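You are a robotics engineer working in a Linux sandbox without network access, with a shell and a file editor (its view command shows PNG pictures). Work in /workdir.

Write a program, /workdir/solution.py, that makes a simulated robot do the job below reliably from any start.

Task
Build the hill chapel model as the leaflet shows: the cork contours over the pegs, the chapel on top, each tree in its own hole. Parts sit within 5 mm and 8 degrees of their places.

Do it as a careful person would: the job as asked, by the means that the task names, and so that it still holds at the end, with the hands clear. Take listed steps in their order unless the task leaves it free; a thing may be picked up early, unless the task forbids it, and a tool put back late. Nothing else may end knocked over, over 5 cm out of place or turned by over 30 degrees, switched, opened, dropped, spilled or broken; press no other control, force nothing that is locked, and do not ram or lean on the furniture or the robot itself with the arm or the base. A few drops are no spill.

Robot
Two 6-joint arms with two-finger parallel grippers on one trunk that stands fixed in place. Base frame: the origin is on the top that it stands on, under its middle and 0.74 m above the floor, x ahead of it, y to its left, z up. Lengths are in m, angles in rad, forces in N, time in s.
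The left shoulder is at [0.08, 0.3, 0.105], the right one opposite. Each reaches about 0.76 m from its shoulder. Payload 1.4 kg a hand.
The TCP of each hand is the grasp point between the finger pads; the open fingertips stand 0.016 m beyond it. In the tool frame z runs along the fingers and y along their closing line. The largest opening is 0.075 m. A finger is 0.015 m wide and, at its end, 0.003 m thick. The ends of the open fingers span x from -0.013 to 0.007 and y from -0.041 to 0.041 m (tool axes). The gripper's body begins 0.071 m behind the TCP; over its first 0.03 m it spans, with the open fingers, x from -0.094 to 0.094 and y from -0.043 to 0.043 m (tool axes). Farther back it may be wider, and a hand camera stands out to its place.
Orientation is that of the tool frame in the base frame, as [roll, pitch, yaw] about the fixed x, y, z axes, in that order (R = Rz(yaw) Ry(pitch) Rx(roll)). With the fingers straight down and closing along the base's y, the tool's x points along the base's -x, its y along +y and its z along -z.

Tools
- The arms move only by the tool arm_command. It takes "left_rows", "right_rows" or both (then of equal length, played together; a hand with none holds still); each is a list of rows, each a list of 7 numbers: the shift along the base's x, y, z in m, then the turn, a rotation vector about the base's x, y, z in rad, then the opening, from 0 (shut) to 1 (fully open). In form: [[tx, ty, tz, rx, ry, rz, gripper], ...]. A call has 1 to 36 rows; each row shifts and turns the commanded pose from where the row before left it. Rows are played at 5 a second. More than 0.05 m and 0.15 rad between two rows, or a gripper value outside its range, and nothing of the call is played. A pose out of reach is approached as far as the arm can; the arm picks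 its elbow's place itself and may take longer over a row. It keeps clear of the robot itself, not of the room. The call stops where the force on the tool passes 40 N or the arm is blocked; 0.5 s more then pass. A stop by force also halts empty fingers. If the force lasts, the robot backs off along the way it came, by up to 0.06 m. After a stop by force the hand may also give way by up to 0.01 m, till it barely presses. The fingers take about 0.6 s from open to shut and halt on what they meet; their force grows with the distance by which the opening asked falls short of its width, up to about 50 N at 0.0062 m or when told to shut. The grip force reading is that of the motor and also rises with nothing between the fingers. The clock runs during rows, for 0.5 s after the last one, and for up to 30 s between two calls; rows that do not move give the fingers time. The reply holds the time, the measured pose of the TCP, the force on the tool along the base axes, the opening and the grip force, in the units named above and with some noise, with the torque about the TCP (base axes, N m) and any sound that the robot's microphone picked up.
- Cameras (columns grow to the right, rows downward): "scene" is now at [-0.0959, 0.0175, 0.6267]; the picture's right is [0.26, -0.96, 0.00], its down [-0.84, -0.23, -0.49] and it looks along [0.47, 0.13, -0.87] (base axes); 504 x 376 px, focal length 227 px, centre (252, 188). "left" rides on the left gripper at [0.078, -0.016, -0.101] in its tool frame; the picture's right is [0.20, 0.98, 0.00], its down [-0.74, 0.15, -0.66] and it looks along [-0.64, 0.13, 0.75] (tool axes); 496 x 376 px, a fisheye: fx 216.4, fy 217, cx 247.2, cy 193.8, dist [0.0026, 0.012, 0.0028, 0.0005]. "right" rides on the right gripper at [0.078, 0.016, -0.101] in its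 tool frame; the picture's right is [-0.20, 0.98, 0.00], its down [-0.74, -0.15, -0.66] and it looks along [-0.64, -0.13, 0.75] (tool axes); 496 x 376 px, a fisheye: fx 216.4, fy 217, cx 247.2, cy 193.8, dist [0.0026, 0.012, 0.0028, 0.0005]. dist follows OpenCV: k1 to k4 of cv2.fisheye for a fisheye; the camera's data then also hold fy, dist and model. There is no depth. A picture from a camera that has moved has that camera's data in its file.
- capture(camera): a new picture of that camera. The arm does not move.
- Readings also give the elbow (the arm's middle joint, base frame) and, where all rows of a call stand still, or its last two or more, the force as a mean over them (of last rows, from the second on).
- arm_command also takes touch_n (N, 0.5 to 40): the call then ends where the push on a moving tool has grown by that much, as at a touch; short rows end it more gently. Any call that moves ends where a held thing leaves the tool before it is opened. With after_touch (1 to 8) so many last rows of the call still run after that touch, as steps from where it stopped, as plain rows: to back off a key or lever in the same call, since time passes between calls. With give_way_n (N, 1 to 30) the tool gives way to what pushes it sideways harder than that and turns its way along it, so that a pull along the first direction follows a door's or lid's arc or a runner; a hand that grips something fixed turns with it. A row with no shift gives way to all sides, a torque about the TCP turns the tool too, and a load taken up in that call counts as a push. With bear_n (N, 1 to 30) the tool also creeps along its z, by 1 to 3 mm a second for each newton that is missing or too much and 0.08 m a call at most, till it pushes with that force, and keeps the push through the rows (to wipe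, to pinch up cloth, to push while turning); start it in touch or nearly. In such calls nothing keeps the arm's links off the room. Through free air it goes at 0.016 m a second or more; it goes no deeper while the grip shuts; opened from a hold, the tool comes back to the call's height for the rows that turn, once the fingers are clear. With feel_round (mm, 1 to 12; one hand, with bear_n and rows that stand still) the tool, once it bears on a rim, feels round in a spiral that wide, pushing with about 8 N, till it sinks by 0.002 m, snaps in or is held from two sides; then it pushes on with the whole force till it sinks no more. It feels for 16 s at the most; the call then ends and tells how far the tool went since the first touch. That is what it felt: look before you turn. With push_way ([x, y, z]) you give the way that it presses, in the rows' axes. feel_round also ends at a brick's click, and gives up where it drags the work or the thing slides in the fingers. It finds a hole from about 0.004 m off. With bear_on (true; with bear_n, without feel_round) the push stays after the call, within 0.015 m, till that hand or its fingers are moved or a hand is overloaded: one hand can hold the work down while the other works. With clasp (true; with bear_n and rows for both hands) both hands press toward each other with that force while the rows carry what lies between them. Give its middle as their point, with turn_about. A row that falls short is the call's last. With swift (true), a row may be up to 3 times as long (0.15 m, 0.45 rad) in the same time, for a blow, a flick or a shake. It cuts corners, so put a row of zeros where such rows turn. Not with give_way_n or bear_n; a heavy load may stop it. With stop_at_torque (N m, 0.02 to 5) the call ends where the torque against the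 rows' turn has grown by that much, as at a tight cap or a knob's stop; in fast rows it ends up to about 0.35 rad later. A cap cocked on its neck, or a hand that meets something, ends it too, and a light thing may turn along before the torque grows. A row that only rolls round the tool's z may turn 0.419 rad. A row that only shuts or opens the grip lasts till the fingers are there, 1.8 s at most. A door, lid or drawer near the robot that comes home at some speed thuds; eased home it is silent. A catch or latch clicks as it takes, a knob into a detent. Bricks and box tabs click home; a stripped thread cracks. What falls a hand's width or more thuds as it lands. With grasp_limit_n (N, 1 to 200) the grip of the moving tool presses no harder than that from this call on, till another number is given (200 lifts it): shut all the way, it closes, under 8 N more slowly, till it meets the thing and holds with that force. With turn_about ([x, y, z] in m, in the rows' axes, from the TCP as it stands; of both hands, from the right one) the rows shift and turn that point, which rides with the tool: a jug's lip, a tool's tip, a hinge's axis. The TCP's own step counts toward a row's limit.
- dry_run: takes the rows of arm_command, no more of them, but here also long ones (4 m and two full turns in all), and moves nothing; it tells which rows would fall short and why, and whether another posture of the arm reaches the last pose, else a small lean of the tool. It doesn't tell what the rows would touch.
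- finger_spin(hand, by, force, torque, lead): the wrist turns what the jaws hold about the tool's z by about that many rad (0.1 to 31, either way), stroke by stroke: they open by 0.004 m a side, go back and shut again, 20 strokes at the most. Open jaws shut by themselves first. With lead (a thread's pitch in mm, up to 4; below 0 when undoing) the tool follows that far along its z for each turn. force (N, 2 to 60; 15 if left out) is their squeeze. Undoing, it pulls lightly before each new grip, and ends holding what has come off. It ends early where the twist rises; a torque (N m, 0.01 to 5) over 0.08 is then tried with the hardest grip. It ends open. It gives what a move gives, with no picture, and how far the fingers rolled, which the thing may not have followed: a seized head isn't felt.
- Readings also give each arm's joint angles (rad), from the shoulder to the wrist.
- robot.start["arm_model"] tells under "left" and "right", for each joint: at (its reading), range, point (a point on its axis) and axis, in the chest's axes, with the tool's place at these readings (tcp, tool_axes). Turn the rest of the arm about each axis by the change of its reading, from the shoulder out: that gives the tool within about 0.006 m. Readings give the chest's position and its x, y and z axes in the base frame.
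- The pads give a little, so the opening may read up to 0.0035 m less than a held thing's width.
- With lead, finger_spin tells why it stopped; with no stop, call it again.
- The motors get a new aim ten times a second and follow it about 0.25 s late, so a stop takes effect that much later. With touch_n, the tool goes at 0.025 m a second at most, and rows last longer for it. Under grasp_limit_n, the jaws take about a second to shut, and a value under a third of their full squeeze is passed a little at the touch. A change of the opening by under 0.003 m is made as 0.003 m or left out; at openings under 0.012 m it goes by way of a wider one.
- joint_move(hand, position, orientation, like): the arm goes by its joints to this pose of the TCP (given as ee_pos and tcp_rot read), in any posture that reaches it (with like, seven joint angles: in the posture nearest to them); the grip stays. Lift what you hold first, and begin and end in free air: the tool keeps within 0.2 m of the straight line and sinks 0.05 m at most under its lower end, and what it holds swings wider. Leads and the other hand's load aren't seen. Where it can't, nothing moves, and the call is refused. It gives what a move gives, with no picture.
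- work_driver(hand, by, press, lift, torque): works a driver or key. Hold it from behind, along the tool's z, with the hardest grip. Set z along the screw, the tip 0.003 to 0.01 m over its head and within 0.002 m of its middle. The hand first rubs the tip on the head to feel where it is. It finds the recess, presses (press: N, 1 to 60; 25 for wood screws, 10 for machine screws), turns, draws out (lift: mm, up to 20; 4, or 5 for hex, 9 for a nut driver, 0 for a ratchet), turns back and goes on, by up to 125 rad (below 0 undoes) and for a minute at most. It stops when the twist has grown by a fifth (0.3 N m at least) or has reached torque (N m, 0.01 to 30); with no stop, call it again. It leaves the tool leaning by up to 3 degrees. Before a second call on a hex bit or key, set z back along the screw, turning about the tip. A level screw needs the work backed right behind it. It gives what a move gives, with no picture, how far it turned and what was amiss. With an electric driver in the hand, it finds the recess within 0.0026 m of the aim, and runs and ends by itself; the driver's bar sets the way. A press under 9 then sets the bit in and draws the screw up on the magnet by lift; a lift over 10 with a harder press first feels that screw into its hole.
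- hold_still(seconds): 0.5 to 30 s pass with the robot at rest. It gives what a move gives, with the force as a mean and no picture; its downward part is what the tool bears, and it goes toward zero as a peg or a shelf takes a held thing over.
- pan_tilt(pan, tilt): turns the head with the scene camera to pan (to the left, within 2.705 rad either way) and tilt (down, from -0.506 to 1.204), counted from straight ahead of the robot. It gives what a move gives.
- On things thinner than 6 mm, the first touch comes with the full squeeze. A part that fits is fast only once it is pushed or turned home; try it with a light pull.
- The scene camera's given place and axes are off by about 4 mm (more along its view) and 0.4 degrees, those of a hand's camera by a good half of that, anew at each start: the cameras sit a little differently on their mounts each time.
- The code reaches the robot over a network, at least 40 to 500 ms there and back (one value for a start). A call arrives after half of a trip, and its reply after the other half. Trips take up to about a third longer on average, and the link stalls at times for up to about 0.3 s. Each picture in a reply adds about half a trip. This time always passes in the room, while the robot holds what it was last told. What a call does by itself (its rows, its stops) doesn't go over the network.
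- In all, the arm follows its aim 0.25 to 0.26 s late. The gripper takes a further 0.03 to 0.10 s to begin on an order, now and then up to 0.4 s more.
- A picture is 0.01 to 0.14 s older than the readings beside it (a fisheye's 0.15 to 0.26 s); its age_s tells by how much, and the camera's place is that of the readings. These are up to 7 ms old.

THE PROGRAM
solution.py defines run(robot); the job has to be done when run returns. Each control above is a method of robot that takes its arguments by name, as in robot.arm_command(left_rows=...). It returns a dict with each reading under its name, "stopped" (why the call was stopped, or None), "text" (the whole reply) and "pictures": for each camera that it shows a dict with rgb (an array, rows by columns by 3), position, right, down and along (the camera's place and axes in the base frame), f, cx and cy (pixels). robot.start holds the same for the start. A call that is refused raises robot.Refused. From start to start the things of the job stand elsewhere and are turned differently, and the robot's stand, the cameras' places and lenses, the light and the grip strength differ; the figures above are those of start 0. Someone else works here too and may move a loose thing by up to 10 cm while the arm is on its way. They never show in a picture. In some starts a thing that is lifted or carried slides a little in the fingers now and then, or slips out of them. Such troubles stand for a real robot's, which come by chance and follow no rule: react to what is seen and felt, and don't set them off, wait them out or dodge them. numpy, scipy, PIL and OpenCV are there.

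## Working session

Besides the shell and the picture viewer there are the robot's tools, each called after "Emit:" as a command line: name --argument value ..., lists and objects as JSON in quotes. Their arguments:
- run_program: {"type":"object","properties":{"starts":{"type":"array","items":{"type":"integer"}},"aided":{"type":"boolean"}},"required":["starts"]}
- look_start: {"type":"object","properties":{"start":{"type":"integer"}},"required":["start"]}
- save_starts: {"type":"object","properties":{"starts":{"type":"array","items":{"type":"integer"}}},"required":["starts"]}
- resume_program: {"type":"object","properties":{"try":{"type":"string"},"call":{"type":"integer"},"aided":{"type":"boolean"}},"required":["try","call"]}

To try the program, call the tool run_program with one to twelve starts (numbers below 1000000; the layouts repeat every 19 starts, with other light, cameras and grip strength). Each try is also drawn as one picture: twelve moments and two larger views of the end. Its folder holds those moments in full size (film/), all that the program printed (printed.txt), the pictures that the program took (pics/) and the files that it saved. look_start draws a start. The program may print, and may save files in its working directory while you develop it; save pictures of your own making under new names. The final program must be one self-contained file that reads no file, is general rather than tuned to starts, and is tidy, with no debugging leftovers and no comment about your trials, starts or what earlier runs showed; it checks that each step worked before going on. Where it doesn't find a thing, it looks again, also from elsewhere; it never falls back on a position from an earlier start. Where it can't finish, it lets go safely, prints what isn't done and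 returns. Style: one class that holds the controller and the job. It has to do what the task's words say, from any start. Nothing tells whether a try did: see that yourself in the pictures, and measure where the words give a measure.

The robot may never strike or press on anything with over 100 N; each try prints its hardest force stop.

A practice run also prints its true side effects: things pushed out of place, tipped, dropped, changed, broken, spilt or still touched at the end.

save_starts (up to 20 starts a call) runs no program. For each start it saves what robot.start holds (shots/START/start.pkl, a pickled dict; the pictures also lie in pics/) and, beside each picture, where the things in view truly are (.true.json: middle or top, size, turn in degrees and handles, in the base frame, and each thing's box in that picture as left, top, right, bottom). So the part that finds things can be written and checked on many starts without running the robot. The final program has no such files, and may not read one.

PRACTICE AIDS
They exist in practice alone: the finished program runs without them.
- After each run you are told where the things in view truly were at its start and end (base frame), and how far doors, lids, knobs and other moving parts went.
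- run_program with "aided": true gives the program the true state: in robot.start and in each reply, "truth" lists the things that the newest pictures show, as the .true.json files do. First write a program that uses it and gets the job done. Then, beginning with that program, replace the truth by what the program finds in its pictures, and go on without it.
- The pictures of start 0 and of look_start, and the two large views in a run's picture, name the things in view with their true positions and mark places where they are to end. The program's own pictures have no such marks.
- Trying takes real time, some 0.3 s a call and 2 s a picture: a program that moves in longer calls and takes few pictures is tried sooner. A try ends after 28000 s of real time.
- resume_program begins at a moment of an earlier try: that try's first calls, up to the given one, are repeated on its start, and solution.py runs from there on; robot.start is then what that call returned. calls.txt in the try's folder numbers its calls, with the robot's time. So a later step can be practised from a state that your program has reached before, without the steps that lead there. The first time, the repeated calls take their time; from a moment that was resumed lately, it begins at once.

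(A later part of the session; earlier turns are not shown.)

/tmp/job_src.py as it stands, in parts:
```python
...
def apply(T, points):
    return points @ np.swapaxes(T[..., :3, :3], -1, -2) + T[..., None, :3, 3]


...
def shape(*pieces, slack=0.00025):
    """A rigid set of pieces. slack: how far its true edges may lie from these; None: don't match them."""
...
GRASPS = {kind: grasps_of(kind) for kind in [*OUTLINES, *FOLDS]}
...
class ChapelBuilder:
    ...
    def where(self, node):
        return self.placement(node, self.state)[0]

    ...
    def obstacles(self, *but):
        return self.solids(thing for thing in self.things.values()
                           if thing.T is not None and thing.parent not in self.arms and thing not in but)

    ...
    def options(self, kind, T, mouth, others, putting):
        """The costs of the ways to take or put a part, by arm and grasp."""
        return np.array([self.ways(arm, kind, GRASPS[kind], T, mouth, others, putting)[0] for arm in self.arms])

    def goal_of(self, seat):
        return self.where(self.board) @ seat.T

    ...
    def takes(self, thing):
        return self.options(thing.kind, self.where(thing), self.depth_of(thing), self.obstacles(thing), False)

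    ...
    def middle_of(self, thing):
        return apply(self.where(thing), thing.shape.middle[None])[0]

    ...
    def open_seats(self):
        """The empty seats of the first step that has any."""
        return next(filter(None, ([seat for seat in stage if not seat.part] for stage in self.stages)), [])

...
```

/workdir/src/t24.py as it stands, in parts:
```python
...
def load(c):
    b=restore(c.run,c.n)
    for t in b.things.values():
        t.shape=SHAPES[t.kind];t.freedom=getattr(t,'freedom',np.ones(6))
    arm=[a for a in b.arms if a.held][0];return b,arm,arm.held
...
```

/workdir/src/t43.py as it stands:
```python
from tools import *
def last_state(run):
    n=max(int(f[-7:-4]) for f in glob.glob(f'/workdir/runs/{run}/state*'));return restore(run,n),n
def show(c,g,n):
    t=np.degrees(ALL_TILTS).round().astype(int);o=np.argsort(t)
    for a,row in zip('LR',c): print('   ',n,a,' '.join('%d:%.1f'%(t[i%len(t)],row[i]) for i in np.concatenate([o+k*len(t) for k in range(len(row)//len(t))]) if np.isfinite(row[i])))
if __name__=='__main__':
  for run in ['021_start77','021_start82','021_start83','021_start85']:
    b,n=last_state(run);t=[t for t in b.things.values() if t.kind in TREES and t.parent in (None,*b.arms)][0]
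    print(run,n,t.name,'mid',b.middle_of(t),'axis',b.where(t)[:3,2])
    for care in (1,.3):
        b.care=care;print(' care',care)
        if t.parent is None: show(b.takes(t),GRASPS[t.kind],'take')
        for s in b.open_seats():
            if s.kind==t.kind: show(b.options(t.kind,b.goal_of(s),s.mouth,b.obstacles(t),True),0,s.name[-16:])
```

```bash
cd /workdir/src; export OMP_NUM_THREADS=1; cat > t44.py <<'EOF'
from t43 import *
for run,name in [('021_start76','spire'),('021_start78','spire'),('021_start80','nave')]:
    b,n=last_state(run);t=b.things[name]
    L=pickle.load(open(f'/workdir/runs/{run}/log.pkl','rb'));tr=[x for r in L[n-3:n+1] for x in r[2].get('truth',[]) if name in x['name']][-1]
    print(run,n,t.name,'mid',b.middle_of(t),'axes',b.where(t)[:3,:3].T.round(2).tolist(),'low',apply(b.where(t),t.shape.corners)[:,2].min(),tr)
    for care in (1,.3):
        b.care=care;print(' care',care)
        if t.parent is None: show(b.takes(t),GRASPS[t.kind],'take')
        for s in b.open_seats():
            if s.kind==t.kind and care==1: show(b.options(t.kind,b.goal_of(s),s.mouth,b.obstacles(t),True),0,s.name[-16:])
EOF
python3 t44.py | cut -c1-420; python3 m.py c37 3 0.66 021_start76 261 263 ; ls /workdir/runs/021_start78/fit2[2-3]* /workdir/runs/021_start80/fit18*; cat m.py
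```

```text
021_start76 289 spire mid [0.64   0.3317 0.0088] axes [[0.93, -0.37, -0.01], [-0.12, -0.29, -0.95], [0.35, 0.88, -0.31]] low -0.00033981239623023796 {'name': 'model chapel spire', 'centre': [0.641, 0.33, 0.009], 'size': [0.028, 0.028, 0.05], 'yaw': -22.0, 'tilt': 109, 'foot_top_z': [-0.012, 0.03]}
 care 1
    take L 
    take R 
     (-0.022, 0.000) L -30:5.0 -25:5.3 20:4.6 25:3.8 30:1.4 35:1.1 40:1.1 45:1.2 50:1.3 55:1.5 60:1.8 65:2.0 70:2.3 -30:2.0 -25:2.3 20:4.6 25:3.8 30:3.7 35:3.8 40:4.0 45:4.2 50:4.3 55:4.5 60:4.8 65:5.0 70:5.3 -30:5.0 -25:5.3 20:4.6 25:3.8 30:3.7 35:3.8 40:4.0 45:4.2 50:4.3 55:4.5 60:4.8 65:5.0 70:5.3 -30:5.0 -25:5.3 20:1.6 25:0.8 30:0.7 35:0.8 40:1.0 45:1.5 50:4.3 55:4.5 60:4.8 65:5.0 70:5.3
     (-0.022, 0.000) R 55:1.5 60:1.4 65:1.6 70:1.8 55:4.5 60:4.4 65:4.6 70:4.8 55:4.5 60:4.4 65:4.6 70:4.8 55:4.5 60:4.4 65:4.6 70:4.8
 care 0.3
    take L 
    take R 
021_start78 252 spire mid [0.4407 0.1649 0.0089] axes [[0.21, 0.22, -0.95], [0.67, -0.74, -0.02], [-0.71, -0.64, -0.3]] low -0.0005628555316585585 {'name': 'model chapel spire', 'centre': [0.437, 0.161, 0.009], 'size': [0.028, 0.028, 0.05], 'yaw': 132.0, 'tilt': 109, 'foot_top_z': [-0.012, 0.03]}
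 care 1
    take L 
    take R 
     (-0.022, 0.000) L 15:4.0 20:3.6 25:3.7 30:4.2 15:4.0 20:3.6 25:3.7 30:4.2 15:4.0 20:3.6 25:3.7 30:4.2 15:1.0 20:0.6 25:0.7 30:1.2
     (-0.022, 0.000) R 45:1.9 50:1.2 55:1.2 60:1.4 65:1.6 70:1.8 45:4.9 50:4.2 55:4.2 60:4.4 65:4.6 70:4.8 45:4.9 50:4.2 55:4.2 60:4.4 65:4.6 70:4.8 45:4.9 50:4.2 55:4.2 60:4.4 65:4.6 70:4.8
 care 0.3
    take L 
    take R 
021_start80 209 nave mid [0.4705 0.1952 0.0263] axes [[0.66, 0.74, -0.16], [-0.3, 0.06, -0.95], [-0.69, 0.68, 0.26]] low 0.00015919586693697446 {'name': 'model chapel nave', 'centre': [0.468, 0.184, 0.026], 'size': [0.065, 0.034, 0.044], 'yaw': 48.0, 'tilt': 75, 'foot_top_z': [-0.001, 0.053]}
 care 1
    take L -60:4.1
    take R 
    t (0.025, 0.000) L -50:5.7 -30:4.8 -25:4.7 -20:4.6 -15:4.5 -10:4.4 -5:4.6 0:5.5 5:1.6 10:1.1 15:0.9 20:0.9 25:0.9 30:1.0 35:1.1 40:1.2 45:1.3 50:1.5 55:1.7 60:2.0 65:2.3 70:2.9 -50:2.7 -30:1.8 -25:1.7 -20:1.6 -15:1.5 -10:1.4 -5:1.6 0:2.5 5:4.6 10:4.1 15:3.9 20:3.9 25:3.9 30:4.0 35:4.1 40:4.2 45:4.3 50:4.5 55:4.7 60:5.0 65:5.3 70:5.9 5:5.1 10:4.8 15:4.7 20:4.6 25:4.7 30:4.8 35:5.1 40:5.9 5:2.1 10:1.8 15:1.7 20:1.6
    t (0.025, 0.000) R 55:1.7 60:1.6 65:1.8 70:2.0 55:4.7 60:4.6 65:4.8 70:5.0
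 care 0.3
    take L -60:4.1
    take R 
/workdir/runs/021_start78/fit223.jpg
/workdir/runs/021_start78/fit224.jpg
/workdir/runs/021_start78/fit226.jpg
/workdir/runs/021_start78/fit228.jpg
/workdir/runs/021_start78/fit230.jpg
/workdir/runs/021_start78/fit232.jpg
/workdir/runs/021_start78/fit234.jpg
/workdir/runs/021_start78/fit236.jpg
/workdir/runs/021_start78/fit238.jpg
/workdir/runs/021_start80/fit180.jpg
/workdir/runs/021_start80/fit181.jpg
/workdir/runs/021_start80/fit183.jpg
/workdir/runs/021_start80/fit185.jpg
/workdir/runs/021_start80/fit187.jpg
/workdir/runs/021_start80/fit189.jpg
import sys,glob,cv2
sys.path.insert(0,'/workdir/dev')
from mont import mont
# usage: m.py out cols scale run n n n [run n n]
out,cols,scale=sys.argv[1],int(sys.argv[2]),float(sys.argv[3]);ims=[];crop=None
for a in sys.argv[4:]:
    if ',' in a: crop=list(map(int,a.split(',')))
    elif '_' in a or '/' in a: run=a if '/' in a else '/workdir/runs/'+a
    else:
        im=cv2.imread('%s/fit%03d.jpg'%(run,int(a)))
        if crop: im=im[crop[1]:crop[3],crop[0]:crop[2]]
        im=cv2.resize(im,None,fx=scale,fy=scale,interpolation=cv2.INTER_AREA if scale<1 else cv2.INTER_CUBIC);cv2.putText(im,a,(5,20),0,.7,(255,255,255),2);ims.append(im)
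mont(ims,cols,1,f'/workdir/v/{out}.png')
```

```bash
cd /workdir/src; export OMP_NUM_THREADS=1; awk '$1>=9 && $1<=35' ../runs/021_start87/log.txt | cut -c1-170; cat t35.py; python3 m.py c37 3 0.66 021_start87 11 12 20 22 30 32
```

```text
  9    27   look 0.93
  9    27   search tower 593.0 254.7 0.0 0.0 0.0 42.2  [1 1 0 0 0 1] 2s
  9    27   search spire 582.9 183.7 0.0 0.0 0.0 70.5  [1 1 0 0 0 1] 2s
  9    27   search nave 472.2 44.8 0.0 0.0 0.0 67.3  [1 1 0 0 0 1] 3s
  9    27 survey -> None
  9    27 mount largest largest at (0.000, 0.000)
  9    27   plan largest left at [-4.3 33.9 19. ] z [ 0.4  0.  -0.9] hard 0.7 spot None
  9    27   approach left largest
 10    42     travel left True [ 27.6  38.6  64.7  57.6   3.  -14.2] err [-1.2 -3.4 37.4 -2.7 -1.8  1.4]
 11    42     look 0.96 LOST largest | upd -8.0 -3.8 -2.6 0.1 -0.5 0.0
 11    42   approach -> None
 11    42   find largest
 12    42     look 0.92 | upd 0.2 -0.1 0.0 0.0 0.0 0.0
 13    42     look 0.88 | upd 0.2 -0.4 0.3 -0.1 0.0 -0.0
 13    42     search largest 477.5 488.5 -3.3 -0.0 0.3 39.0  [1 1 1 1 1 1] 6s
 13    42   NO PLAN largest 3s
 13    42   plan largest left TOW -40.6 -10.8 0.0 -0.0 -0.0 0.3
 13    42   approach left largest
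 14    75     travel left True [24.3 30.6 76.1 53.  -1.6 -3.4] err [-1.4 -0.9  2.4 -3.4  3.5  0.6]
 15    75     look 0.89 largest 327/346 | upd 0.6 0.8 0.0 -0.1 -0.1 0.0
 15    75   reach_in left largest
 16    78     glide -0.3 -0.4 -0.1 -0.0 0.1 0.1 F [-0.  0.  2.] open 0.0
 17    78     look 0.93 largest 365/372 | upd 0.1 -0.2 0.7 -0.1 0.2 -0.1
 17    78     settle -0.6 -0.3 0.6 0.0 -0.1 -0.0 => -0.6 -0.3 0.6 0.0 -0.1 -0.0 n 0 F 0
 18    80     glide -0.9 0.0 0.4 0.1 0.0 -0.0 F [-0.  2.  1.] open 0.0
 18    80     settle -0.9 0.1 0.4 0.1 0.0 -0.0 => -0.9 0.1 0.4 0.1 0.0 -0.0 n 0 F [-0.  2.  1.]
 18    80   drag left largest
 19    82     glide 8.1 1.2 5.7 1.0 -1.8 -0.1 F [5. 2. 1.] open 0.0
 20    84     glide 1.9 0.6 1.5 0.1 -0.2 -0.0 F [-4. -2. -1.] open 0.0
 20    84   drag -> None
 21    86   glide 1.1 0.9 -1.8 -0.0 -0.2 0.0 F [-1.  1. -2.] open 0.0
 21    86   find largest
 22    86     look 0.94 | upd 0.0 0.0 0.0 0.0 0.0 0.0
 23    86     look 0.97 | upd -1.0 0.7 0.2 -0.1 -0.2 -0.1
 23    86     search largest 448.7 480.8 -2.5 -0.1 0.1 38.7  [1 1 0 0 0 1] 4s
 23    86   plan largest left TOW -20.3 -5.4 0.0 0.0 -0.0 0.2
 23    86   approach left largest
 24   109     travel left True [24.8 23.5 87.1 49.4 -2.1 -2.7] err [-0.5 -2.1  5.4 -9.4 -1.  -1.2]
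 25   109     look 0.95 largest 325/352 | upd -0.4 0.2 -1.3 -0.5 -0.0 -0.4
 25   109   reach_in left largest
 26   112     glide -0.5 0.3 -0.6 -0.1 -0.1 -0.2 F [0. 0. 2.] open 0.0
 27   112     look 0.94 largest 346/381 | upd 1.6 0.7 0.1 -0.3 0.1 0.0
 27   112     settle 1.0 0.3 0.2 -0.3 -0.4 -0.3 => 1.0 0.3 0.2 -0.3 -0.4 -0.3 n 0 F 0
 28   114     glide -0.3 -0.2 -1.2 -0.2 0.3 -0.1 F [1. 1. 2.] open 0.0
 28   114     settle -0.3 -0.2 -1.2 -0.2 0.3 -0.1 => -0.3 -0.2 -1.2 -0.2 0.3 -0.1 n 0 F [1. 1. 2.]
 28   114   drag left largest
 29   116     glide 8.0 2.7 4.3 0.7 -1.7 -0.1 F [4. 2. 1.] open 0.0
 30   117     glide 0.5 0.6 2.3 0.2 -0.1 -0.1 F [-4. -2.  0.] open 0.0
 30   117   drag -> None
 31   119   glide 0.7 1.0 -1.4 -0.0 0.0 0.0 F [ 0.  1. -2.] open 0.0
 31   119   find largest
 32   119     look 0.94 | upd 0.0 0.0 0.0 0.0 0.0 0.0
 33   119     look 0.97 | upd -0.5 0.5 0.6 -0.1 0.0 -0.1
 33   119     search largest 437.7 477.7 -2.5 -0.1 0.1 38.4  [1 1 0 0 0 1] 5s
 33   119   NO PLAN largest 14s
 33   119   NO PLAN largest 36s
 34   152   travel left True [23.4 28.  61.6 75.4 -1.4 -3.8] err [ 3.8 -8.2  1.  -5.5 -1.8  6.5]
 35   152   look 0.94 largest 259/276 | upd -0.4 0.5 -0.4 -0.2 -0.1 -0.2
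 35   152   NO PLAN largest 13s
 35   152   NO PLAN largest 33s
from t34 import *
ims=[]
for f in sorted(glob.glob('/tmp/fail_*.pkl'))[:12]:
    _,s,n=f[:-4].split('_');b,t,seat=failure(s,n);im=top(b,480,[Record(shape=t.shape,T=b.where(t),col=(0,0,255))])[:440,100:];cv2.putText(im,s+' '+n,(5,20),0,.7,(0,0,255));ims.append(im)
    takes=b.takes(t);puts=b.options(t.kind,b.goal_of(seat),seat.mouth,b.obstacles(t),True)
    print(s,n,b.where(t)[:2,3],round(yaw_of(b.where(t))),'takes',takes.min(1),'puts',puts.min(1),'alone',b.options(t.kind,b.where(t),0,[],False).min(1))
mont(ims,4,1,f'/workdir/v/{sys.argv[1]}.png')[ WARN:0@0.028] global loadsave.cpp:275 findDecoder imread_('/workdir/runs/021_start87/fit020.jpg'): can't open/read file: check file path/integrity
Traceback (most recent call last):
  File "/workdir/src/m.py", line 12, in <module>
    im=cv2.resize(im,None,fx=scale,fy=scale,interpolation=cv2.INTER_AREA if scale<1 else cv2.INTER_CUBIC);cv2.putText(im,a,(5,20),0,.7,(255,255,255),2);ims.append(im)
cv2.error: OpenCV(4.12.0) /io/opencv/modules/imgproc/src/resize.cpp:4208: error: (-215:Assertion failed) !ssize.empty() in function 'resize'
```

View /workdir/v/c37.png

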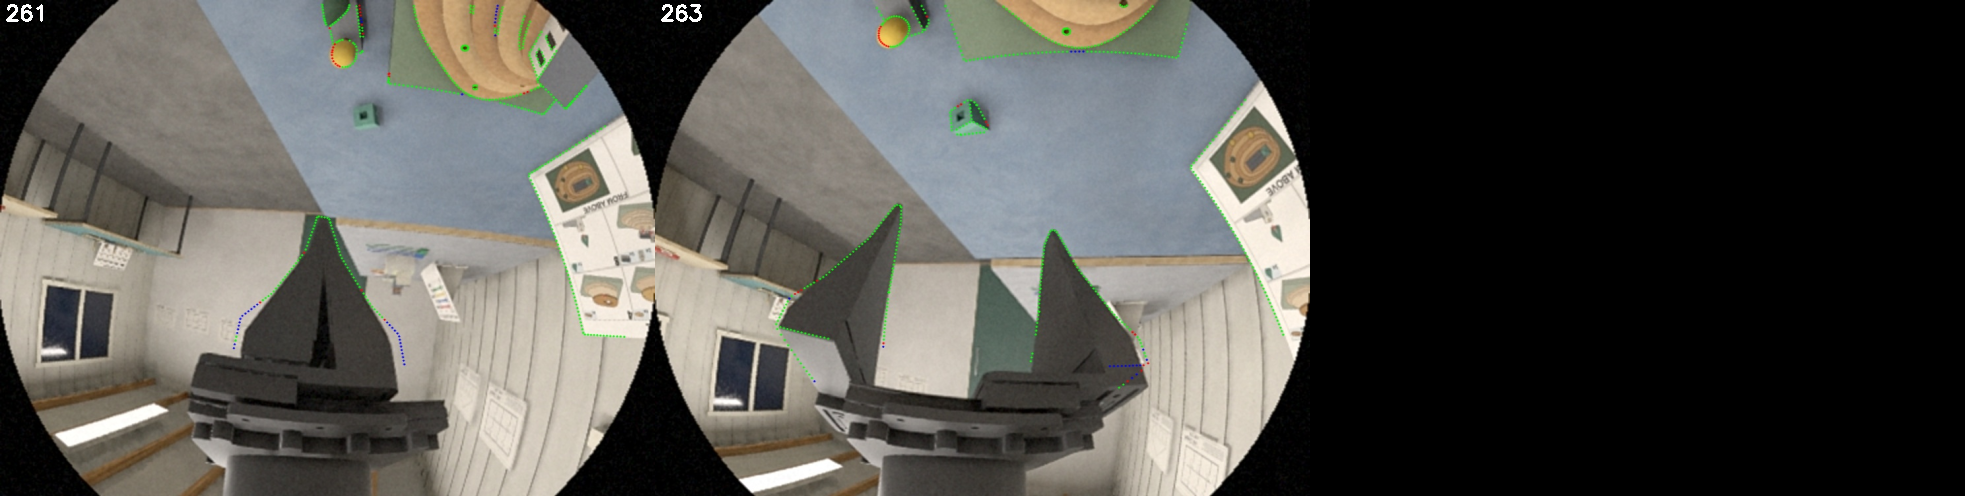

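```bash
cd /workdir/src; wc -l *.py | tail -60; cat mk.sh; cat a_geom.py
```

```text
   257 e_plan.py
     5 ed.py
    26 ev.py
   373 f_job.py
    13 m.py
     7 t1.py
    32 t10.py
    16 t11.py
    14 t12.py
    25 t13.py
    27 t14.py
    13 t15.py
    19 t16.py
    19 t17.py
    16 t18.py
    17 t19.py
    21 t2.py
    40 t20.py
    20 t21.py
    15 t22.py
    31 t23.py
    50 t24.py
    16 t25.py
    25 t26.py
    12 t27.py
    17 t28.py
    35 t29.py
     9 t3.py
    14 t30.py
    14 t31.py
    11 t32.py
     6 t33.py
    56 t34.py
     7 t35.py
    18 t36.py
     6 t37.py
     9 t38.py
    12 t39.py
    20 t4.py
    17 t40.py
    15 t41.py
    12 t42.py
    15 t43.py
    10 t44.py
     7 t5.py
    27 t6.py
    14 t7.py
    23 t8.py
    26 t9.py
    65 t_fake.py
    11 t_scene.py
    85 tools.py
    24 x1.py
    10 x2.py
    26 x3.py
    23 x4.py
    27 x5.py
    43 x6.py
    48 x7.py
  3210 total
#!/bin/bash
cd /workdir/src; cat [a-f]_*.py dbg.py $1 > /workdir/solution.py; python3 -m py_compile /workdir/solution.py
"""Build the hill chapel model: contours over the pegs, the chapel on top, trees in their holes.

The edges of modelled shapes are matched in every picture, and one Kalman filter turns them into the
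poses of all things and the errors of the arms and cameras. Each part is then planned, picked, lined
up by sight, pushed home and checked. Lengths are in m, angles in rad; poses are 4 x 4 matrices.
"""
from itertools import combinations, permutations, product, takewhile
from types import SimpleNamespace as Record

import cv2
import numpy as np
from scipy.spatial import ConvexHull
from scipy.spatial.transform import Rotation

# ---------------------------------------------------------------------------------- rigid motions

X, Y, Z = np.eye(3)
norm = np.linalg.norm


def unit(vectors):
    return vectors / norm(vectors, axis=-1, keepdims=True)


def cheapest(costs, count):
    """The flat indices of the lowest finite costs, count at most."""
    return np.argsort(costs, None)[:min(np.isfinite(costs).sum(), count)]


def pose(rotation=np.eye(3), position=(0, 0, 0)):
    T = np.zeros(np.broadcast_shapes(np.shape(rotation)[:-2], np.shape(position)[:-1]) + (4, 4))
    T[..., :3, :3], T[..., :3, 3], T[..., 3, 3] = rotation, position, 1
    return T


def shift(x=0.0, y=0.0, z=0.0):
    return pose(position=np.stack(np.broadcast_arrays(x, y, z), -1))


def skew(v):
    return np.cross(np.eye(3), v)


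def spin(axis, angle):
    """Turn(s) about a unit axis through the origin."""
    angle, K = np.asarray(angle, float)[..., None, None], skew(axis)
    return pose(np.eye(3) + np.sin(angle) * K + (1 - np.cos(angle)) * (K @ K))


def inverse(T):
    back = np.swapaxes(T[..., :3, :3], -1, -2)
    return pose(back, -(back @ T[..., :3, 3:])[..., 0])


def apply(T, points):
    return points @ np.swapaxes(T[..., :3, :3], -1, -2) + T[..., None, :3, 3]


def nudged(T, step):
    """T shifted by step[:3] and turned about its own origin by the rotation vector step[3:6]."""
    return pose(cv2.Rodrigues(np.asarray(step[3:6], float))[0] @ T[:3, :3], T[:3, 3] + step[:3])


def between(A, B):
    """The step with which nudged takes A to B."""
    return np.r_[B[:3, 3] - A[:3, 3], Rotation.from_matrix(B[:3, :3] @ A[:3, :3].T).as_rotvec()]


def lever(axes, point):
    """Turns a step along the given axes about a point into a twist about the base's origin."""
    return np.block([[axes, skew(point) @ axes], [np.zeros((3, 3)), axes]])


# ------------------------------------------------------------------------------------------- arms

SIDES = {"left": 1, "right": -1}
JOINTS = [((0, 0, 0), Z), ((0.02, 0, 0.105), Y), ((0, 0, 0.264), Y), ((0.245, 0, 0.06), Y),
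          ((0.074, 0, 0), Z), ((0, 0, 0), X)]
FLANGE = spin(Y, np.pi / 2) @ shift(0.044, 0, 0.1663)
LOWEST = np.array([-1.9, -0.35, 0.45, -1.52, -1.52, -2.04])
HIGHEST = np.array([1.9, 2.04, 3.04, 1.52, 1.52, 2.04])
MASSES = [(1, (0, 0, 0.132), 1.47), (2, (0.12, 0, 0.03), 0.98), (3, (0, 0, 0), 0.47),
          (4, (0, 0, 0), 0.4), (6, (-0.04, 0, -0.09), 0.7)]
FINGERS_DOWN = pose(np.diag([-1.0, 1.0, -1.0]))
FULL_OPENING = 0.075


def links(q):
    """Poses of the six links and of the tool in the frame of the arm's foot."""
    T, frames = np.eye(4), []
    for (offset, axis), angle in zip(JOINTS, np.moveaxis(q - [0, 0, np.pi / 2, 0, 0, 0], -1, 0)):
        T = T @ shift(*offset) @ spin(axis, angle)
        frames.append(T)
    return np.stack(frames + [T @ FLANGE], -3)


def joint_angles(T):
    """Joint angles for tool poses in the foot's frame; too far a pose gives too straight an elbow."""
    wrist = T @ inverse(FLANGE)
    x, y, z = np.moveaxis(wrist[..., :3, 3], -1, 0)
    yaw = np.arctan2(y, x)
    M = spin(Z, -yaw) @ wrist
    pitch = np.arctan2(-M[..., 2, 0], M[..., 0, 0])
    out, up = np.hypot(x, y) - 0.02 - 0.074 * np.cos(pitch), z - 0.105 + 0.074 * np.sin(pitch)
    upper, fore, kink = 0.264, np.hypot(0.245, 0.06), np.arctan2(0.06, 0.245)
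    bend = np.arccos(np.clip((out ** 2 + up ** 2 - upper ** 2 - fore ** 2) / (2 * upper * fore), -1, 1))
    shoulder = np.arctan2(out, up) - np.arctan2(fore * np.sin(bend), upper + fore * np.cos(bend))
    elbow = bend + kink
    return np.stack([yaw, shoulder, elbow, pitch - shoulder - elbow + np.pi / 2,
                     np.arcsin(np.clip(M[..., 1, 0], -1, 1)), np.arctan2(-M[..., 1, 2], M[..., 1, 1])], -1)


def leeway(q):
    """How far the joint nearest to its limit is from it."""
    return np.minimum(q - LOWEST, HIGHEST - q).min(-1)


def joint_twists(frames):
    axes = np.array([T[:3, :3] @ axis for T, (_, axis) in zip(frames, JOINTS)])
    return np.hstack([np.cross(frames[:6, :3, 3], axes), axes]).T


def gravity_torques(q):
    frames = links(q)
    twists, torques = joint_twists(frames), np.zeros(6)
    for link, centre, mass in MASSES:
        rise = twists[2] + np.cross(twists[3:].T, apply(frames[link], np.array([centre])))[:, 2]
        torques[:link + 1] += 9.81 * mass * rise[:link + 1]
    return torques


def friction_lags(q):
    """How far each joint stays behind its aim; it grows with the load."""
    return np.array([4, 2, 4, 7, 6, 5.5]) / 1000 + 0.0013 * abs(gravity_torques(q))


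# ----------------------------------------------------------------------------------------- shapes

# Colours of upward faces beside the table's: ln(red / green), ln(blue / green), ln(green).
COLOURS = {"table": (0, 0, 0), "felt": (-0.01, -0.36, 0), "wood": (0.37, -0.62, 0.15),
           "cork": (0.39, -0.55, 0.25), "white": (0.14, -0.19, 0.65), "stone": (0.13, -0.17, 0.5),
           "slate": (0.1, -0.1, -0.15), "copper": (-0.28, -0.23, 0.2), "spruce": (-0.18, -0.42, -0.35),
           "birch": (0.33, -1.05, 0.25), "bark": (0.3, -0.4, -0.4), "dark": (0.1, -0.12, -0.45),
           "grey": (0.1, -0.12, -0.1), "paper": (0.14, -0.17, 0.85), "floor": (0.14, -0.18, -0.1),
           "glass": (0.15, -0.2, -1)}


def oblong(width, depth, z, x=0.0, y=0.0):
    return np.array([(-1, -1, 0), (1, -1, 0), (1, 1, 0), (-1, 1, 0)]) * (width / 2, depth / 2, 0) + (x, y, z)


def circle(radius, z, x=0.0, y=0.0, corners=16):
    angles = np.linspace(0, 2 * np.pi, corners, endpoint=False)
    return np.c_[x + radius * np.cos(angles), y + radius * np.sin(angles), np.full(corners, z)]


def along(starts, ends, counts):
    """So many evenly spread points on each segment, and the segment of each."""
    segment = np.repeat(np.arange(len(starts)), counts)
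    share = (np.arange(len(segment)) - np.repeat(np.cumsum(counts) - counts, counts) + 0.5) / counts[segment]
    return starts[segment] + (ends - starts)[segment] * share[:, None], segment


def loft(rings, colour="dark", holes=(), smooth=False):
    """A convex piece that is spanned by rings of corners, less its holes."""
    rings = np.array(rings, float)
    corners = rings.reshape(-1, 3)
    planes = ConvexHull(corners).equations
    planes = planes[np.unique(planes.round(5), axis=0, return_index=True)[1]]
    starts, ends = [corners], [np.roll(rings, -1, 1).reshape(-1, 3)]
    if rings.shape[1] == 4:
        starts.append(rings[:-1].reshape(-1, 3))
        ends.append(rings[1:].reshape(-1, 3))
    middle = (corners.min(0) + corners.max(0)) / 2
    return Record(rings=rings, planes=planes, walls=planes[abs(planes[:, 2]) < 0.9], colour=colour,
                  holes=holes, smooth=smooth, starts=np.vstack(starts), ends=np.vstack(ends),
                  middle=middle, radius=norm(corners - middle, axis=1).max())


def box(xs, ys, zs, colour="dark"):
    return loft([oblong(np.ptp(xs), np.ptp(ys), z, np.mean(xs), np.mean(ys)) for z in zs], colour)


def moved(piece, T):
    return loft(apply(T, piece.rings), piece.colour, [moved(hole, T) for hole in piece.holes], piece.smooth)


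def peg(width, depth, bottom, top, x=0.0, taper=0.0028):
    return loft([oblong(width, depth, bottom, x), oblong(width, depth, top - taper, x),
                 oblong(width - 0.0032, depth - 0.0032, top, x)], "wood")


def shape(*pieces, slack=0.00025):
    """A rigid set of pieces. slack: how far its true edges may lie from these; None: don't match them."""
    corners = np.vstack([piece.rings.reshape(-1, 3) for piece in pieces])
    middle = (corners.min(0) + corners.max(0)) / 2
    radius = norm(corners - middle, axis=1).max()
    edged = [part for piece in pieces for part in (piece, *piece.holes)]
    starts, ends = np.vstack([p.starts for p in edged]), np.vstack([p.ends for p in edged])
    counts = norm(ends - starts, axis=1) // np.clip(radius / 12, 0.004, 0.012)
    dots = np.vstack([corners, along(starts, ends, counts.astype(int))[0]])
    return Record(pieces=pieces, corners=corners, dots=dots, middle=middle, radius=radius, slack=slack)


LAYER, BOARD_TOP, PEG_TOP = 0.01, 0.03, 0.092
SQUARE_PEG, WIDE_PEG, WINDOW = -0.0225, 0.0255, (0.027, 0.032)
TREE_HOLES = {"largest": [("spruce", 0.139, -0.0248), ("birch", 0.0486, -0.0857)],
              "large": [("spruce", 0.1124, 0.0126), ("spruce", 0.0881, -0.0502), ("birch", -0.0183, -0.0614)]}
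RACK_ROW = {"spruce 1": -0.094, "birch 1": -0.047, "spruce 2": 0.0, "spruce 3": 0.047, "birch 2": 0.094}
# Each outline is an ellipse (middle, size) whose radius is scaled by a Fourier series (in 1/1000).
OUTLINES = {
    "largest": ((0.04, -0.02), (0.221, 0.148), (1011.6, -21.4, 26.5, -4.2, 1.5, 26, 37.2, -8.8, 0.9, 20.8, -10.1, 0, 1.8)),
    "large": ((0.033, -0.013), (0.193, 0.124), (1023.1, -36, 16.9, -2.1, 2.2, 19.3, 29.8, -22.7, -1.2, 18.3, -8.4, -1.2, 1.3)),
    "medium": ((0.023, -0.007), (0.165, 0.1), (1033.5, -17.7, 0.9, -2.2, 0.7, 14.7, 22.9, -35.4, -0.9, 14.3, -6.2, -0.4, 0.4)),
    "small": ((0.016, -0.003), (0.14, 0.078), (1053, -6.6, 0.6, -0.6, 0.1, 10.2, 15.5, -47, 0.1, 10.2, -4.5, 0.3, 0.3)),
    "smallest": ((0.013, 0.0), (0.12, 0.054), (1053.4, -25.4, 0.7, 1.3, 0.3, 2.8, 7.8, -56.4, -0.4, 8.7, -2.8, -0.2, 0.4))}
WINDOWED = list(OUTLINES)[:-1]


def contour_shape(name):
    middle, size, series = OUTLINES[name]
    angles = np.linspace(0, 2 * np.pi, 48, endpoint=False)
    waves = [np.ones(48)] + [wave(k * angles) for k in range(1, 7) for wave in (np.cos, np.sin)]
    outline = middle + np.c_[np.cos(angles), np.sin(angles)] * size * (np.dot(series, waves) / 2000)[:, None]
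    cuts = [(0.0108, 0.0108, SQUARE_PEG), (0.0168, 0.0108, WIDE_PEG)] + [(*WINDOW, 0)] * (name in WINDOWED)
    holes = [loft([oblong(width, depth, z, x) for z in (0, LAYER)]) for width, depth, x in cuts]
    holes += [loft([circle(0.0028, z, x, y, 10) for z in (0, LAYER)]) for _, x, y in TREE_HOLES.get(name, [])]
    return shape(loft([np.c_[outline, np.full(48, z)] for z in (0, LAYER)], "cork", holes))


def tree_shape(kind, heights, radii):
    """Heights and radii of the crown in mm."""
    crown = [circle(radius / 990, z / 1000) for z, radius in zip(heights, radii)]
    trunk = [circle(0.0025, z) for z in (0, heights[0] / 2000, heights[0] / 1000 + 0.001)]
    return shape(loft(crown, kind, smooth=True), loft(trunk, "bark", smooth=True))


def finger_shape(side):
    """Sections in mm: z, x of the back, x of the front, thickness."""
    sections = [(16, -4, 6, 2.9), (8, -11.8, 6.7, 3.9), (-2, -19.9, 6.6, 5.7), (-12, -26.3, 6.7, 7.4),
                (-24, -37, 6.8, 12.2), (-36, -52, 6.7, 17.4), (-48, -75, 7, 26), (-60, -94, 7, 26)]
    rings = np.array([[(back, 0, z), (front, 0, z), (front, side * thick, z), (back, side * thick * 0.8, z)]
                      for z, back, front, thick in sections]) / 1000
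    return shape(loft(rings[:4]), loft(rings[3:6]), loft(rings[5:]), slack=0.0008)


def hand_shape(side):
    sides = (-0.016 * side - 0.017, -0.016 * side + 0.017)
    camera = [[(x, y, z) for x, z in ((0.091, -0.091), (0.105, -0.108), (0.08, -0.131), (0.066, -0.113))] for y in sides]
    return shape(box((-0.094, 0.008), (-0.044, 0.044), (-0.1, -0.06)), box((-0.08, -0.008), (-0.036, 0.036), (-0.2, -0.1)),
                 loft(camera), box((-0.01, 0.08), sides, (-0.145, -0.118)), slack=None)


SHAPES = {name: contour_shape(name) for name in OUTLINES}
SHAPES.update(
    baseboard=shape(loft([oblong(0.25, 0.176, z, 0.0378, -0.0182) for z in (0, BOARD_TOP)], "felt"),
                    peg(0.01, 0.01, BOARD_TOP, PEG_TOP, SQUARE_PEG), peg(0.016, 0.01, BOARD_TOP, PEG_TOP, WIDE_PEG)),
    nave=shape(loft([oblong(0.064, 0.032, z) for z in (0, 0.026)], "stone"),
               loft([oblong(0.065, 0.034, 0.026), oblong(0.065, 0.0001, 0.044)], "slate"),
               *[loft([oblong(0.006, 0.0326, z, x) for z in (0.008, 0.021)], "glass") for x in (-0.022, -0.0073, 0.0073, 0.022)]),
    tower=shape(loft([oblong(0.0282, 0.0282, z) for z in (0, 0.058)], "white"), peg(0.01, 0.01, 0.058, 0.066, taper=0.0015),
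                *[loft([oblong(*size, z) for z in (0.04, 0.052)], "glass") for size in ((0.006, 0.0286), (0.0286, 0.006))]),
    spire=shape(loft([oblong(0.0282, 0.0282, 0), oblong(0.0282, 0.0282, 0.0109), oblong(0.0017, 0.0017, 0.05)], "copper")),
    spruce=tree_shape("spruce", (24, 25.6, 28.7, 33.1, 42.3, 52.4, 58.4, 64.7), (4, 10.1, 10.2, 10.25, 7.9, 5.25, 3.3, 1.1)),
    birch=tree_shape("birch", (23.3, 25.2, 28.2, 33.6, 39.5, 44, 47.2, 49.1), (3.9, 8.4, 10.2, 10.7, 10.5, 9.05, 6.6, 2.9)),
    rack=shape(box((-0.1104, 0.1104), (-0.013, 0.013), (0, 0.02), "grey")),
    leaflet=shape(loft([oblong(0.424, 0.19, 0, 0, -0.003), oblong(0.424, 0.002, 0.265, 0, 0.052)], "paper"), slack=0.004))
FINGERS = {side: finger_shape(side) for side in (1, -1)}
HANDS = {side: hand_shape(side) for side in (1, -1)}
LINK_SHAPES = [shape(box((-0.042, 0.058), (-0.045, 0.045), (0, 0.14)), slack=None),
               shape(box((-0.035, 0.035), (-0.04, 0.04), (0, 0.2)), box((-0.042, 0.042), (-0.052, 0.052), (0.17, 0.31)), slack=None),
               shape(box((0, 0.28), (-0.036, 0.036), (0.02, 0.095)), slack=None),
               shape(box((0, 0.105), (-0.036, 0.036), (-0.04, 0.07)), slack=None)]
STAND = shape(loft([circle(0.05, 0), circle(0.05, 0.02)]), loft([oblong(0.068, 0.068, 0), oblong(0.06, 0.06, 0.5, -0.11)]),
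              *[box((0.02, 0.1), (y - 0.105, y + 0.105), (0, 0.004)) for y in (-0.3, 0.3)], slack=None)


def distance(body, points):
    """A lower bound of how far points in a shape's frame lie outside it."""
    nearest = np.full(points.shape[:-1], np.inf)
    for piece in body.pieces:
        outside = (points @ piece.planes[:, :3].T + piece.planes[:, 3]).max(-1)
        for hole in piece.holes:
            outside = np.maximum(outside, -(points @ hole.walls[:, :3].T + hole.walls[:, 3]).max(-1))
        nearest = np.minimum(nearest, outside)
    return nearest


def gap(a, poses_a, b, poses_b, enough):
    """The gap between two shapes for each pair of their poses, up to enough."""
    relative = inverse(poses_b) @ poses_a
    gaps = np.full(len(relative), enough)
    near = np.flatnonzero(distance(b, apply(relative, a.middle[None])[:, 0]) < a.radius + enough)
    for one, other, T in ((a, b, relative[near]), (b, a, inverse(relative[near]))) if len(near) else ():
        dots = apply(T, one.dots)
        close = ((dots > other.corners.min(0) - enough) & (dots < other.corners.max(0) + enough)).all(-1)
        np.minimum.at(gaps, near[np.nonzero(close)[0]], distance(other, dots[close]))
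    return gaps
```

```bash
cd /workdir/src; cat c_parts.py
```

```text
# ------------------------------------------------------------------------------------------ parts

FOLDS = {"nave": 2, "tower": 4, "spire": 4, "spruce": 24, "birch": 24}
TREES = ("spruce", "birch")
TILTS = np.radians(np.arange(-30, 61, 5))
ALL_TILTS = np.r_[TILTS, np.radians((-90, -75, -60, -50, 65, 70, 80, 90, 105))]
SKEWS = np.radians((0, -10, 10, -20, 20))
TOPPLED = {"nave": [(X, 90), (X, 133), (Y, 90)], "tower": [(X, 90)], "spire": [(X, 109)],
           "spruce": [(Y, 100), (Y, -100)], "birch": [(Y, 90), (Y, -90)]}


def stages():
    """The leaflet's steps. Each lists seats: the kind of part, its pose on the baseboard, and the
    height above that pose at which it first meets its peg or hole."""
    def seat(kind, x, y, z, mouth):
        return Record(name=f"{kind} at ({x:.3f}, {y:.3f})", kind=kind, T=shift(x, y, z), mouth=mouth, part=None)

    levels = {name: BOARD_TOP + LAYER * number for number, name in enumerate(OUTLINES)}
    summit = levels["smallest"] + LAYER
    return [*[[seat(name, 0, 0, z, PEG_TOP - z)] for name, z in levels.items()],
            [seat(kind, x, 0, summit, PEG_TOP - summit) for kind, x in (("nave", WIDE_PEG), ("tower", SQUARE_PEG))],
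            [seat("spire", SQUARE_PEG, 0, summit + 0.058, 0.008)],
            [seat(kind, x, y, levels[name], LAYER) for name, holes in TREE_HOLES.items() for kind, x, y in holes]]


def likenesses(kind):
    """The turns that leave a part looking the same."""
    return spin(Z, np.linspace(0, 2 * np.pi, FOLDS.get(kind, 1), endpoint=False))


def rests_of(kind):
    """The ways a part can rest with its middle over the origin, the upright one first."""
    turns = np.array([np.eye(4)] + [spin(axis, np.radians(angle)) for axis, angle in TOPPLED.get(kind, [])])
    middles = apply(turns, SHAPES[kind].middle[None])[:, 0]
    return shift(*-middles[:, :2].T, -apply(turns, SHAPES[kind].corners)[..., 2].min(1)) @ turns


def misfit(kind, T, goal):
    """The step from a goal to a part's pose T, but for turns that don't show."""
    step = min((between(goal @ turn, T) for turn in likenesses(kind)), key=lambda step: norm(step[3:]))
    return step * np.r_[np.ones(5), kind not in TREES]


def pinches(centre, heading, width, play, cost=0.0, pad=None, tilts=ALL_TILTS, roll=0.0):
    """Tool poses, from two sides and at all tilts, that pinch across heading at centre. pad is the
    tool's point that gets there; without it the fingertips go as low as the part's underside allows."""
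    found = []
    for turn, tilt in product((heading, heading + np.pi), tilts):
        leaning = spin(Y, -tilt) @ FINGERS_DOWN @ spin(Z, roll)
        if pad is None:
            fingers = apply(leaning, np.vstack([finger.dots for finger in FINGERS.values()]))
            tips = fingers[fingers[:, 2] < fingers[:, 2].min() + 0.008]
            tool = shift(*-(tips.min(0) + tips.max(0))[:2] / 2, 0.002 - tips[:, 2].min()) @ leaning
        else:
            tool = leaning @ shift(*-np.array(pad))
        found.append((shift(*centre) @ spin(Z, turn) @ tool, width, min(play, (FULL_OPENING - width) / 2),
                      cost + 1.5 * (tilt - 0.25) ** 2))
    return found


def grasp_table(grasps):
    return Record(**dict(zip(("T", "width", "play", "cost"), map(np.array, zip(*grasps)))))


def grasps_of(kind):
    """The ways to hold a part. A contour is pinched between its window and its rim."""
    if kind in OUTLINES:
        piece = SHAPES[kind].pieces[0]
        rim = along(piece.starts, piece.ends, np.full(len(piece.starts), 8))[0]
        places = [(1, 1, 0), (1, -1, 0), (0, -1, 0)] if kind in WINDOWED else [(1, 1, 0), (1, 1, 0.02), (1, 1, 0.036)]
        found = []
        for axis, sign, aside in places:
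            strip = rim[abs(rim[:, 1 - axis] - aside) < 0.008, axis] * sign
            inner = WINDOW[axis] / 2 if kind in WINDOWED else strip.min()
            centre, width = np.eye(3)[axis] * sign * (strip.max() + inner) / 2 + aside * X, strip.max() - inner
            cost = 0.5 * (width > 0.062) + 0.2 * (axis == 0) + 20 * aside
            found += pinches(centre, (1 - axis) * np.pi / 2, width, 0.008, cost, tilts=TILTS)
    elif kind == "nave":
        found = [way for heading, width, cost in ((0, 0.033, 0), (np.pi / 2, 0.064, 1))
                 for way in pinches((0, 0, 0.017), heading, width, 0.01, cost, (-0.003, 0, 0.006))]
    elif kind == "tower":
        found = [way for heading in (0, np.pi / 2) for z, cost in ((0.044, 0), (0.052, 0.3))
                 for way in pinches((0, 0, z), heading, 0.028, 0.01, cost, (-0.002, 0, 0.008))]
    elif kind == "spire":
        found = [way for heading in (0, np.pi / 2) for way in pinches((0, 0, 0), heading, 0.028, 0.01)]
    else:
        z, width = (0.032, 0.02) if kind == "spruce" else (0.035, 0.022)
        found = pinches((0, 0, z), 0, width, 0.008, pad=(-0.002, 0, 0.0085))[:len(ALL_TILTS)]
    return grasp_table(found)


def pick_out(grasps, which):
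    return Record(**{key: values[which] for key, values in vars(grasps).items()})


def rise(mouth):
    """How far a part is lifted to be clear of its place."""
    return max(mouth, 0.006) + 0.006


def backed_off(tool, lift, retreat):
    """A tool pose lifted, then drawn back halfway between straight up and along the fingers."""
    return pose(position=np.multiply.outer(lift, Z) + retreat * unit(Z - tool[..., :3, 2])) @ tool


def towed(body, T):
    """Steps of a fingertip in a contour's window, by heading and length, and the poses that they drag it to."""
    ways, pace = spin(Z, np.radians(np.arange(0, 360, 15)))[:, :3, 0], 0.007
    local = ways @ T[:3, :3]
    contacts, poses = local / abs(local[:, :2] * 2 / WINDOW).max(1)[:, None], [np.repeat(T[None], len(ways), 0)]
    for _ in range(27):
        pivots = apply(poses[-1], contacts[:, None])[:, 0]
        levers = (pivots - apply(poses[-1], body.middle[None])[:, 0]) * (1, 1, 0)
        turns = pace * np.cross(levers, ways)[:, 2] / (1.1 * body.radius ** 2 + (levers ** 2).sum(1))
        poses.append(pose(position=pivots + pace * ways) @ spin(Z, turns) @ pose(position=-pivots) @ poses[-1])
    # The fingertip crosses the window for one pace before it pulls.
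    return ways[:, None] * pace * np.arange(4, 29, 3)[:, None], np.stack(poses[3::3], 1)


GRASPS = {kind: grasps_of(kind) for kind in [*OUTLINES, *FOLDS]}
HOOKS = grasp_table([way for heading, roll in product(np.radians(range(0, 180, 15)), np.radians(range(-90, 91, 45)))
                     for way in pinches((0, 0, 0.002), heading, 0, 0, tilts=np.radians((10, 25, 35, 43, 49, 54)), roll=roll)])
PRESSES = grasp_table(pinches((0, 0, LAYER), 0, 0.044, 0, tilts=TILTS))
FLAT = np.array([1, 1, 0, 0, 0, 1])
DRIFT = np.array([0.001, 0.001, 0.001, 0.0015, 0.0015, 0.0015])
STIFFNESS = np.array([80, 80, 80, 25, 10, 10])
JOLT = np.array([0.004, 0.004, 0.004, 0.06, 0.06, 0.06])
RETREAT, RELEASE = 0.055, 1.0
SCATTER = 0.002
SLIDE = np.array([0.0008, 0.0003, 0.0008, 0.008, 0.03, 0.012])
SNUG = np.array([0.0003, 0.0003, 0.00005, 0.0005, 0.0005, 0.008])
BOUNDS = np.array([0.003, 0.003, 0.0025, 0.06, 0.06, 0.07])
```

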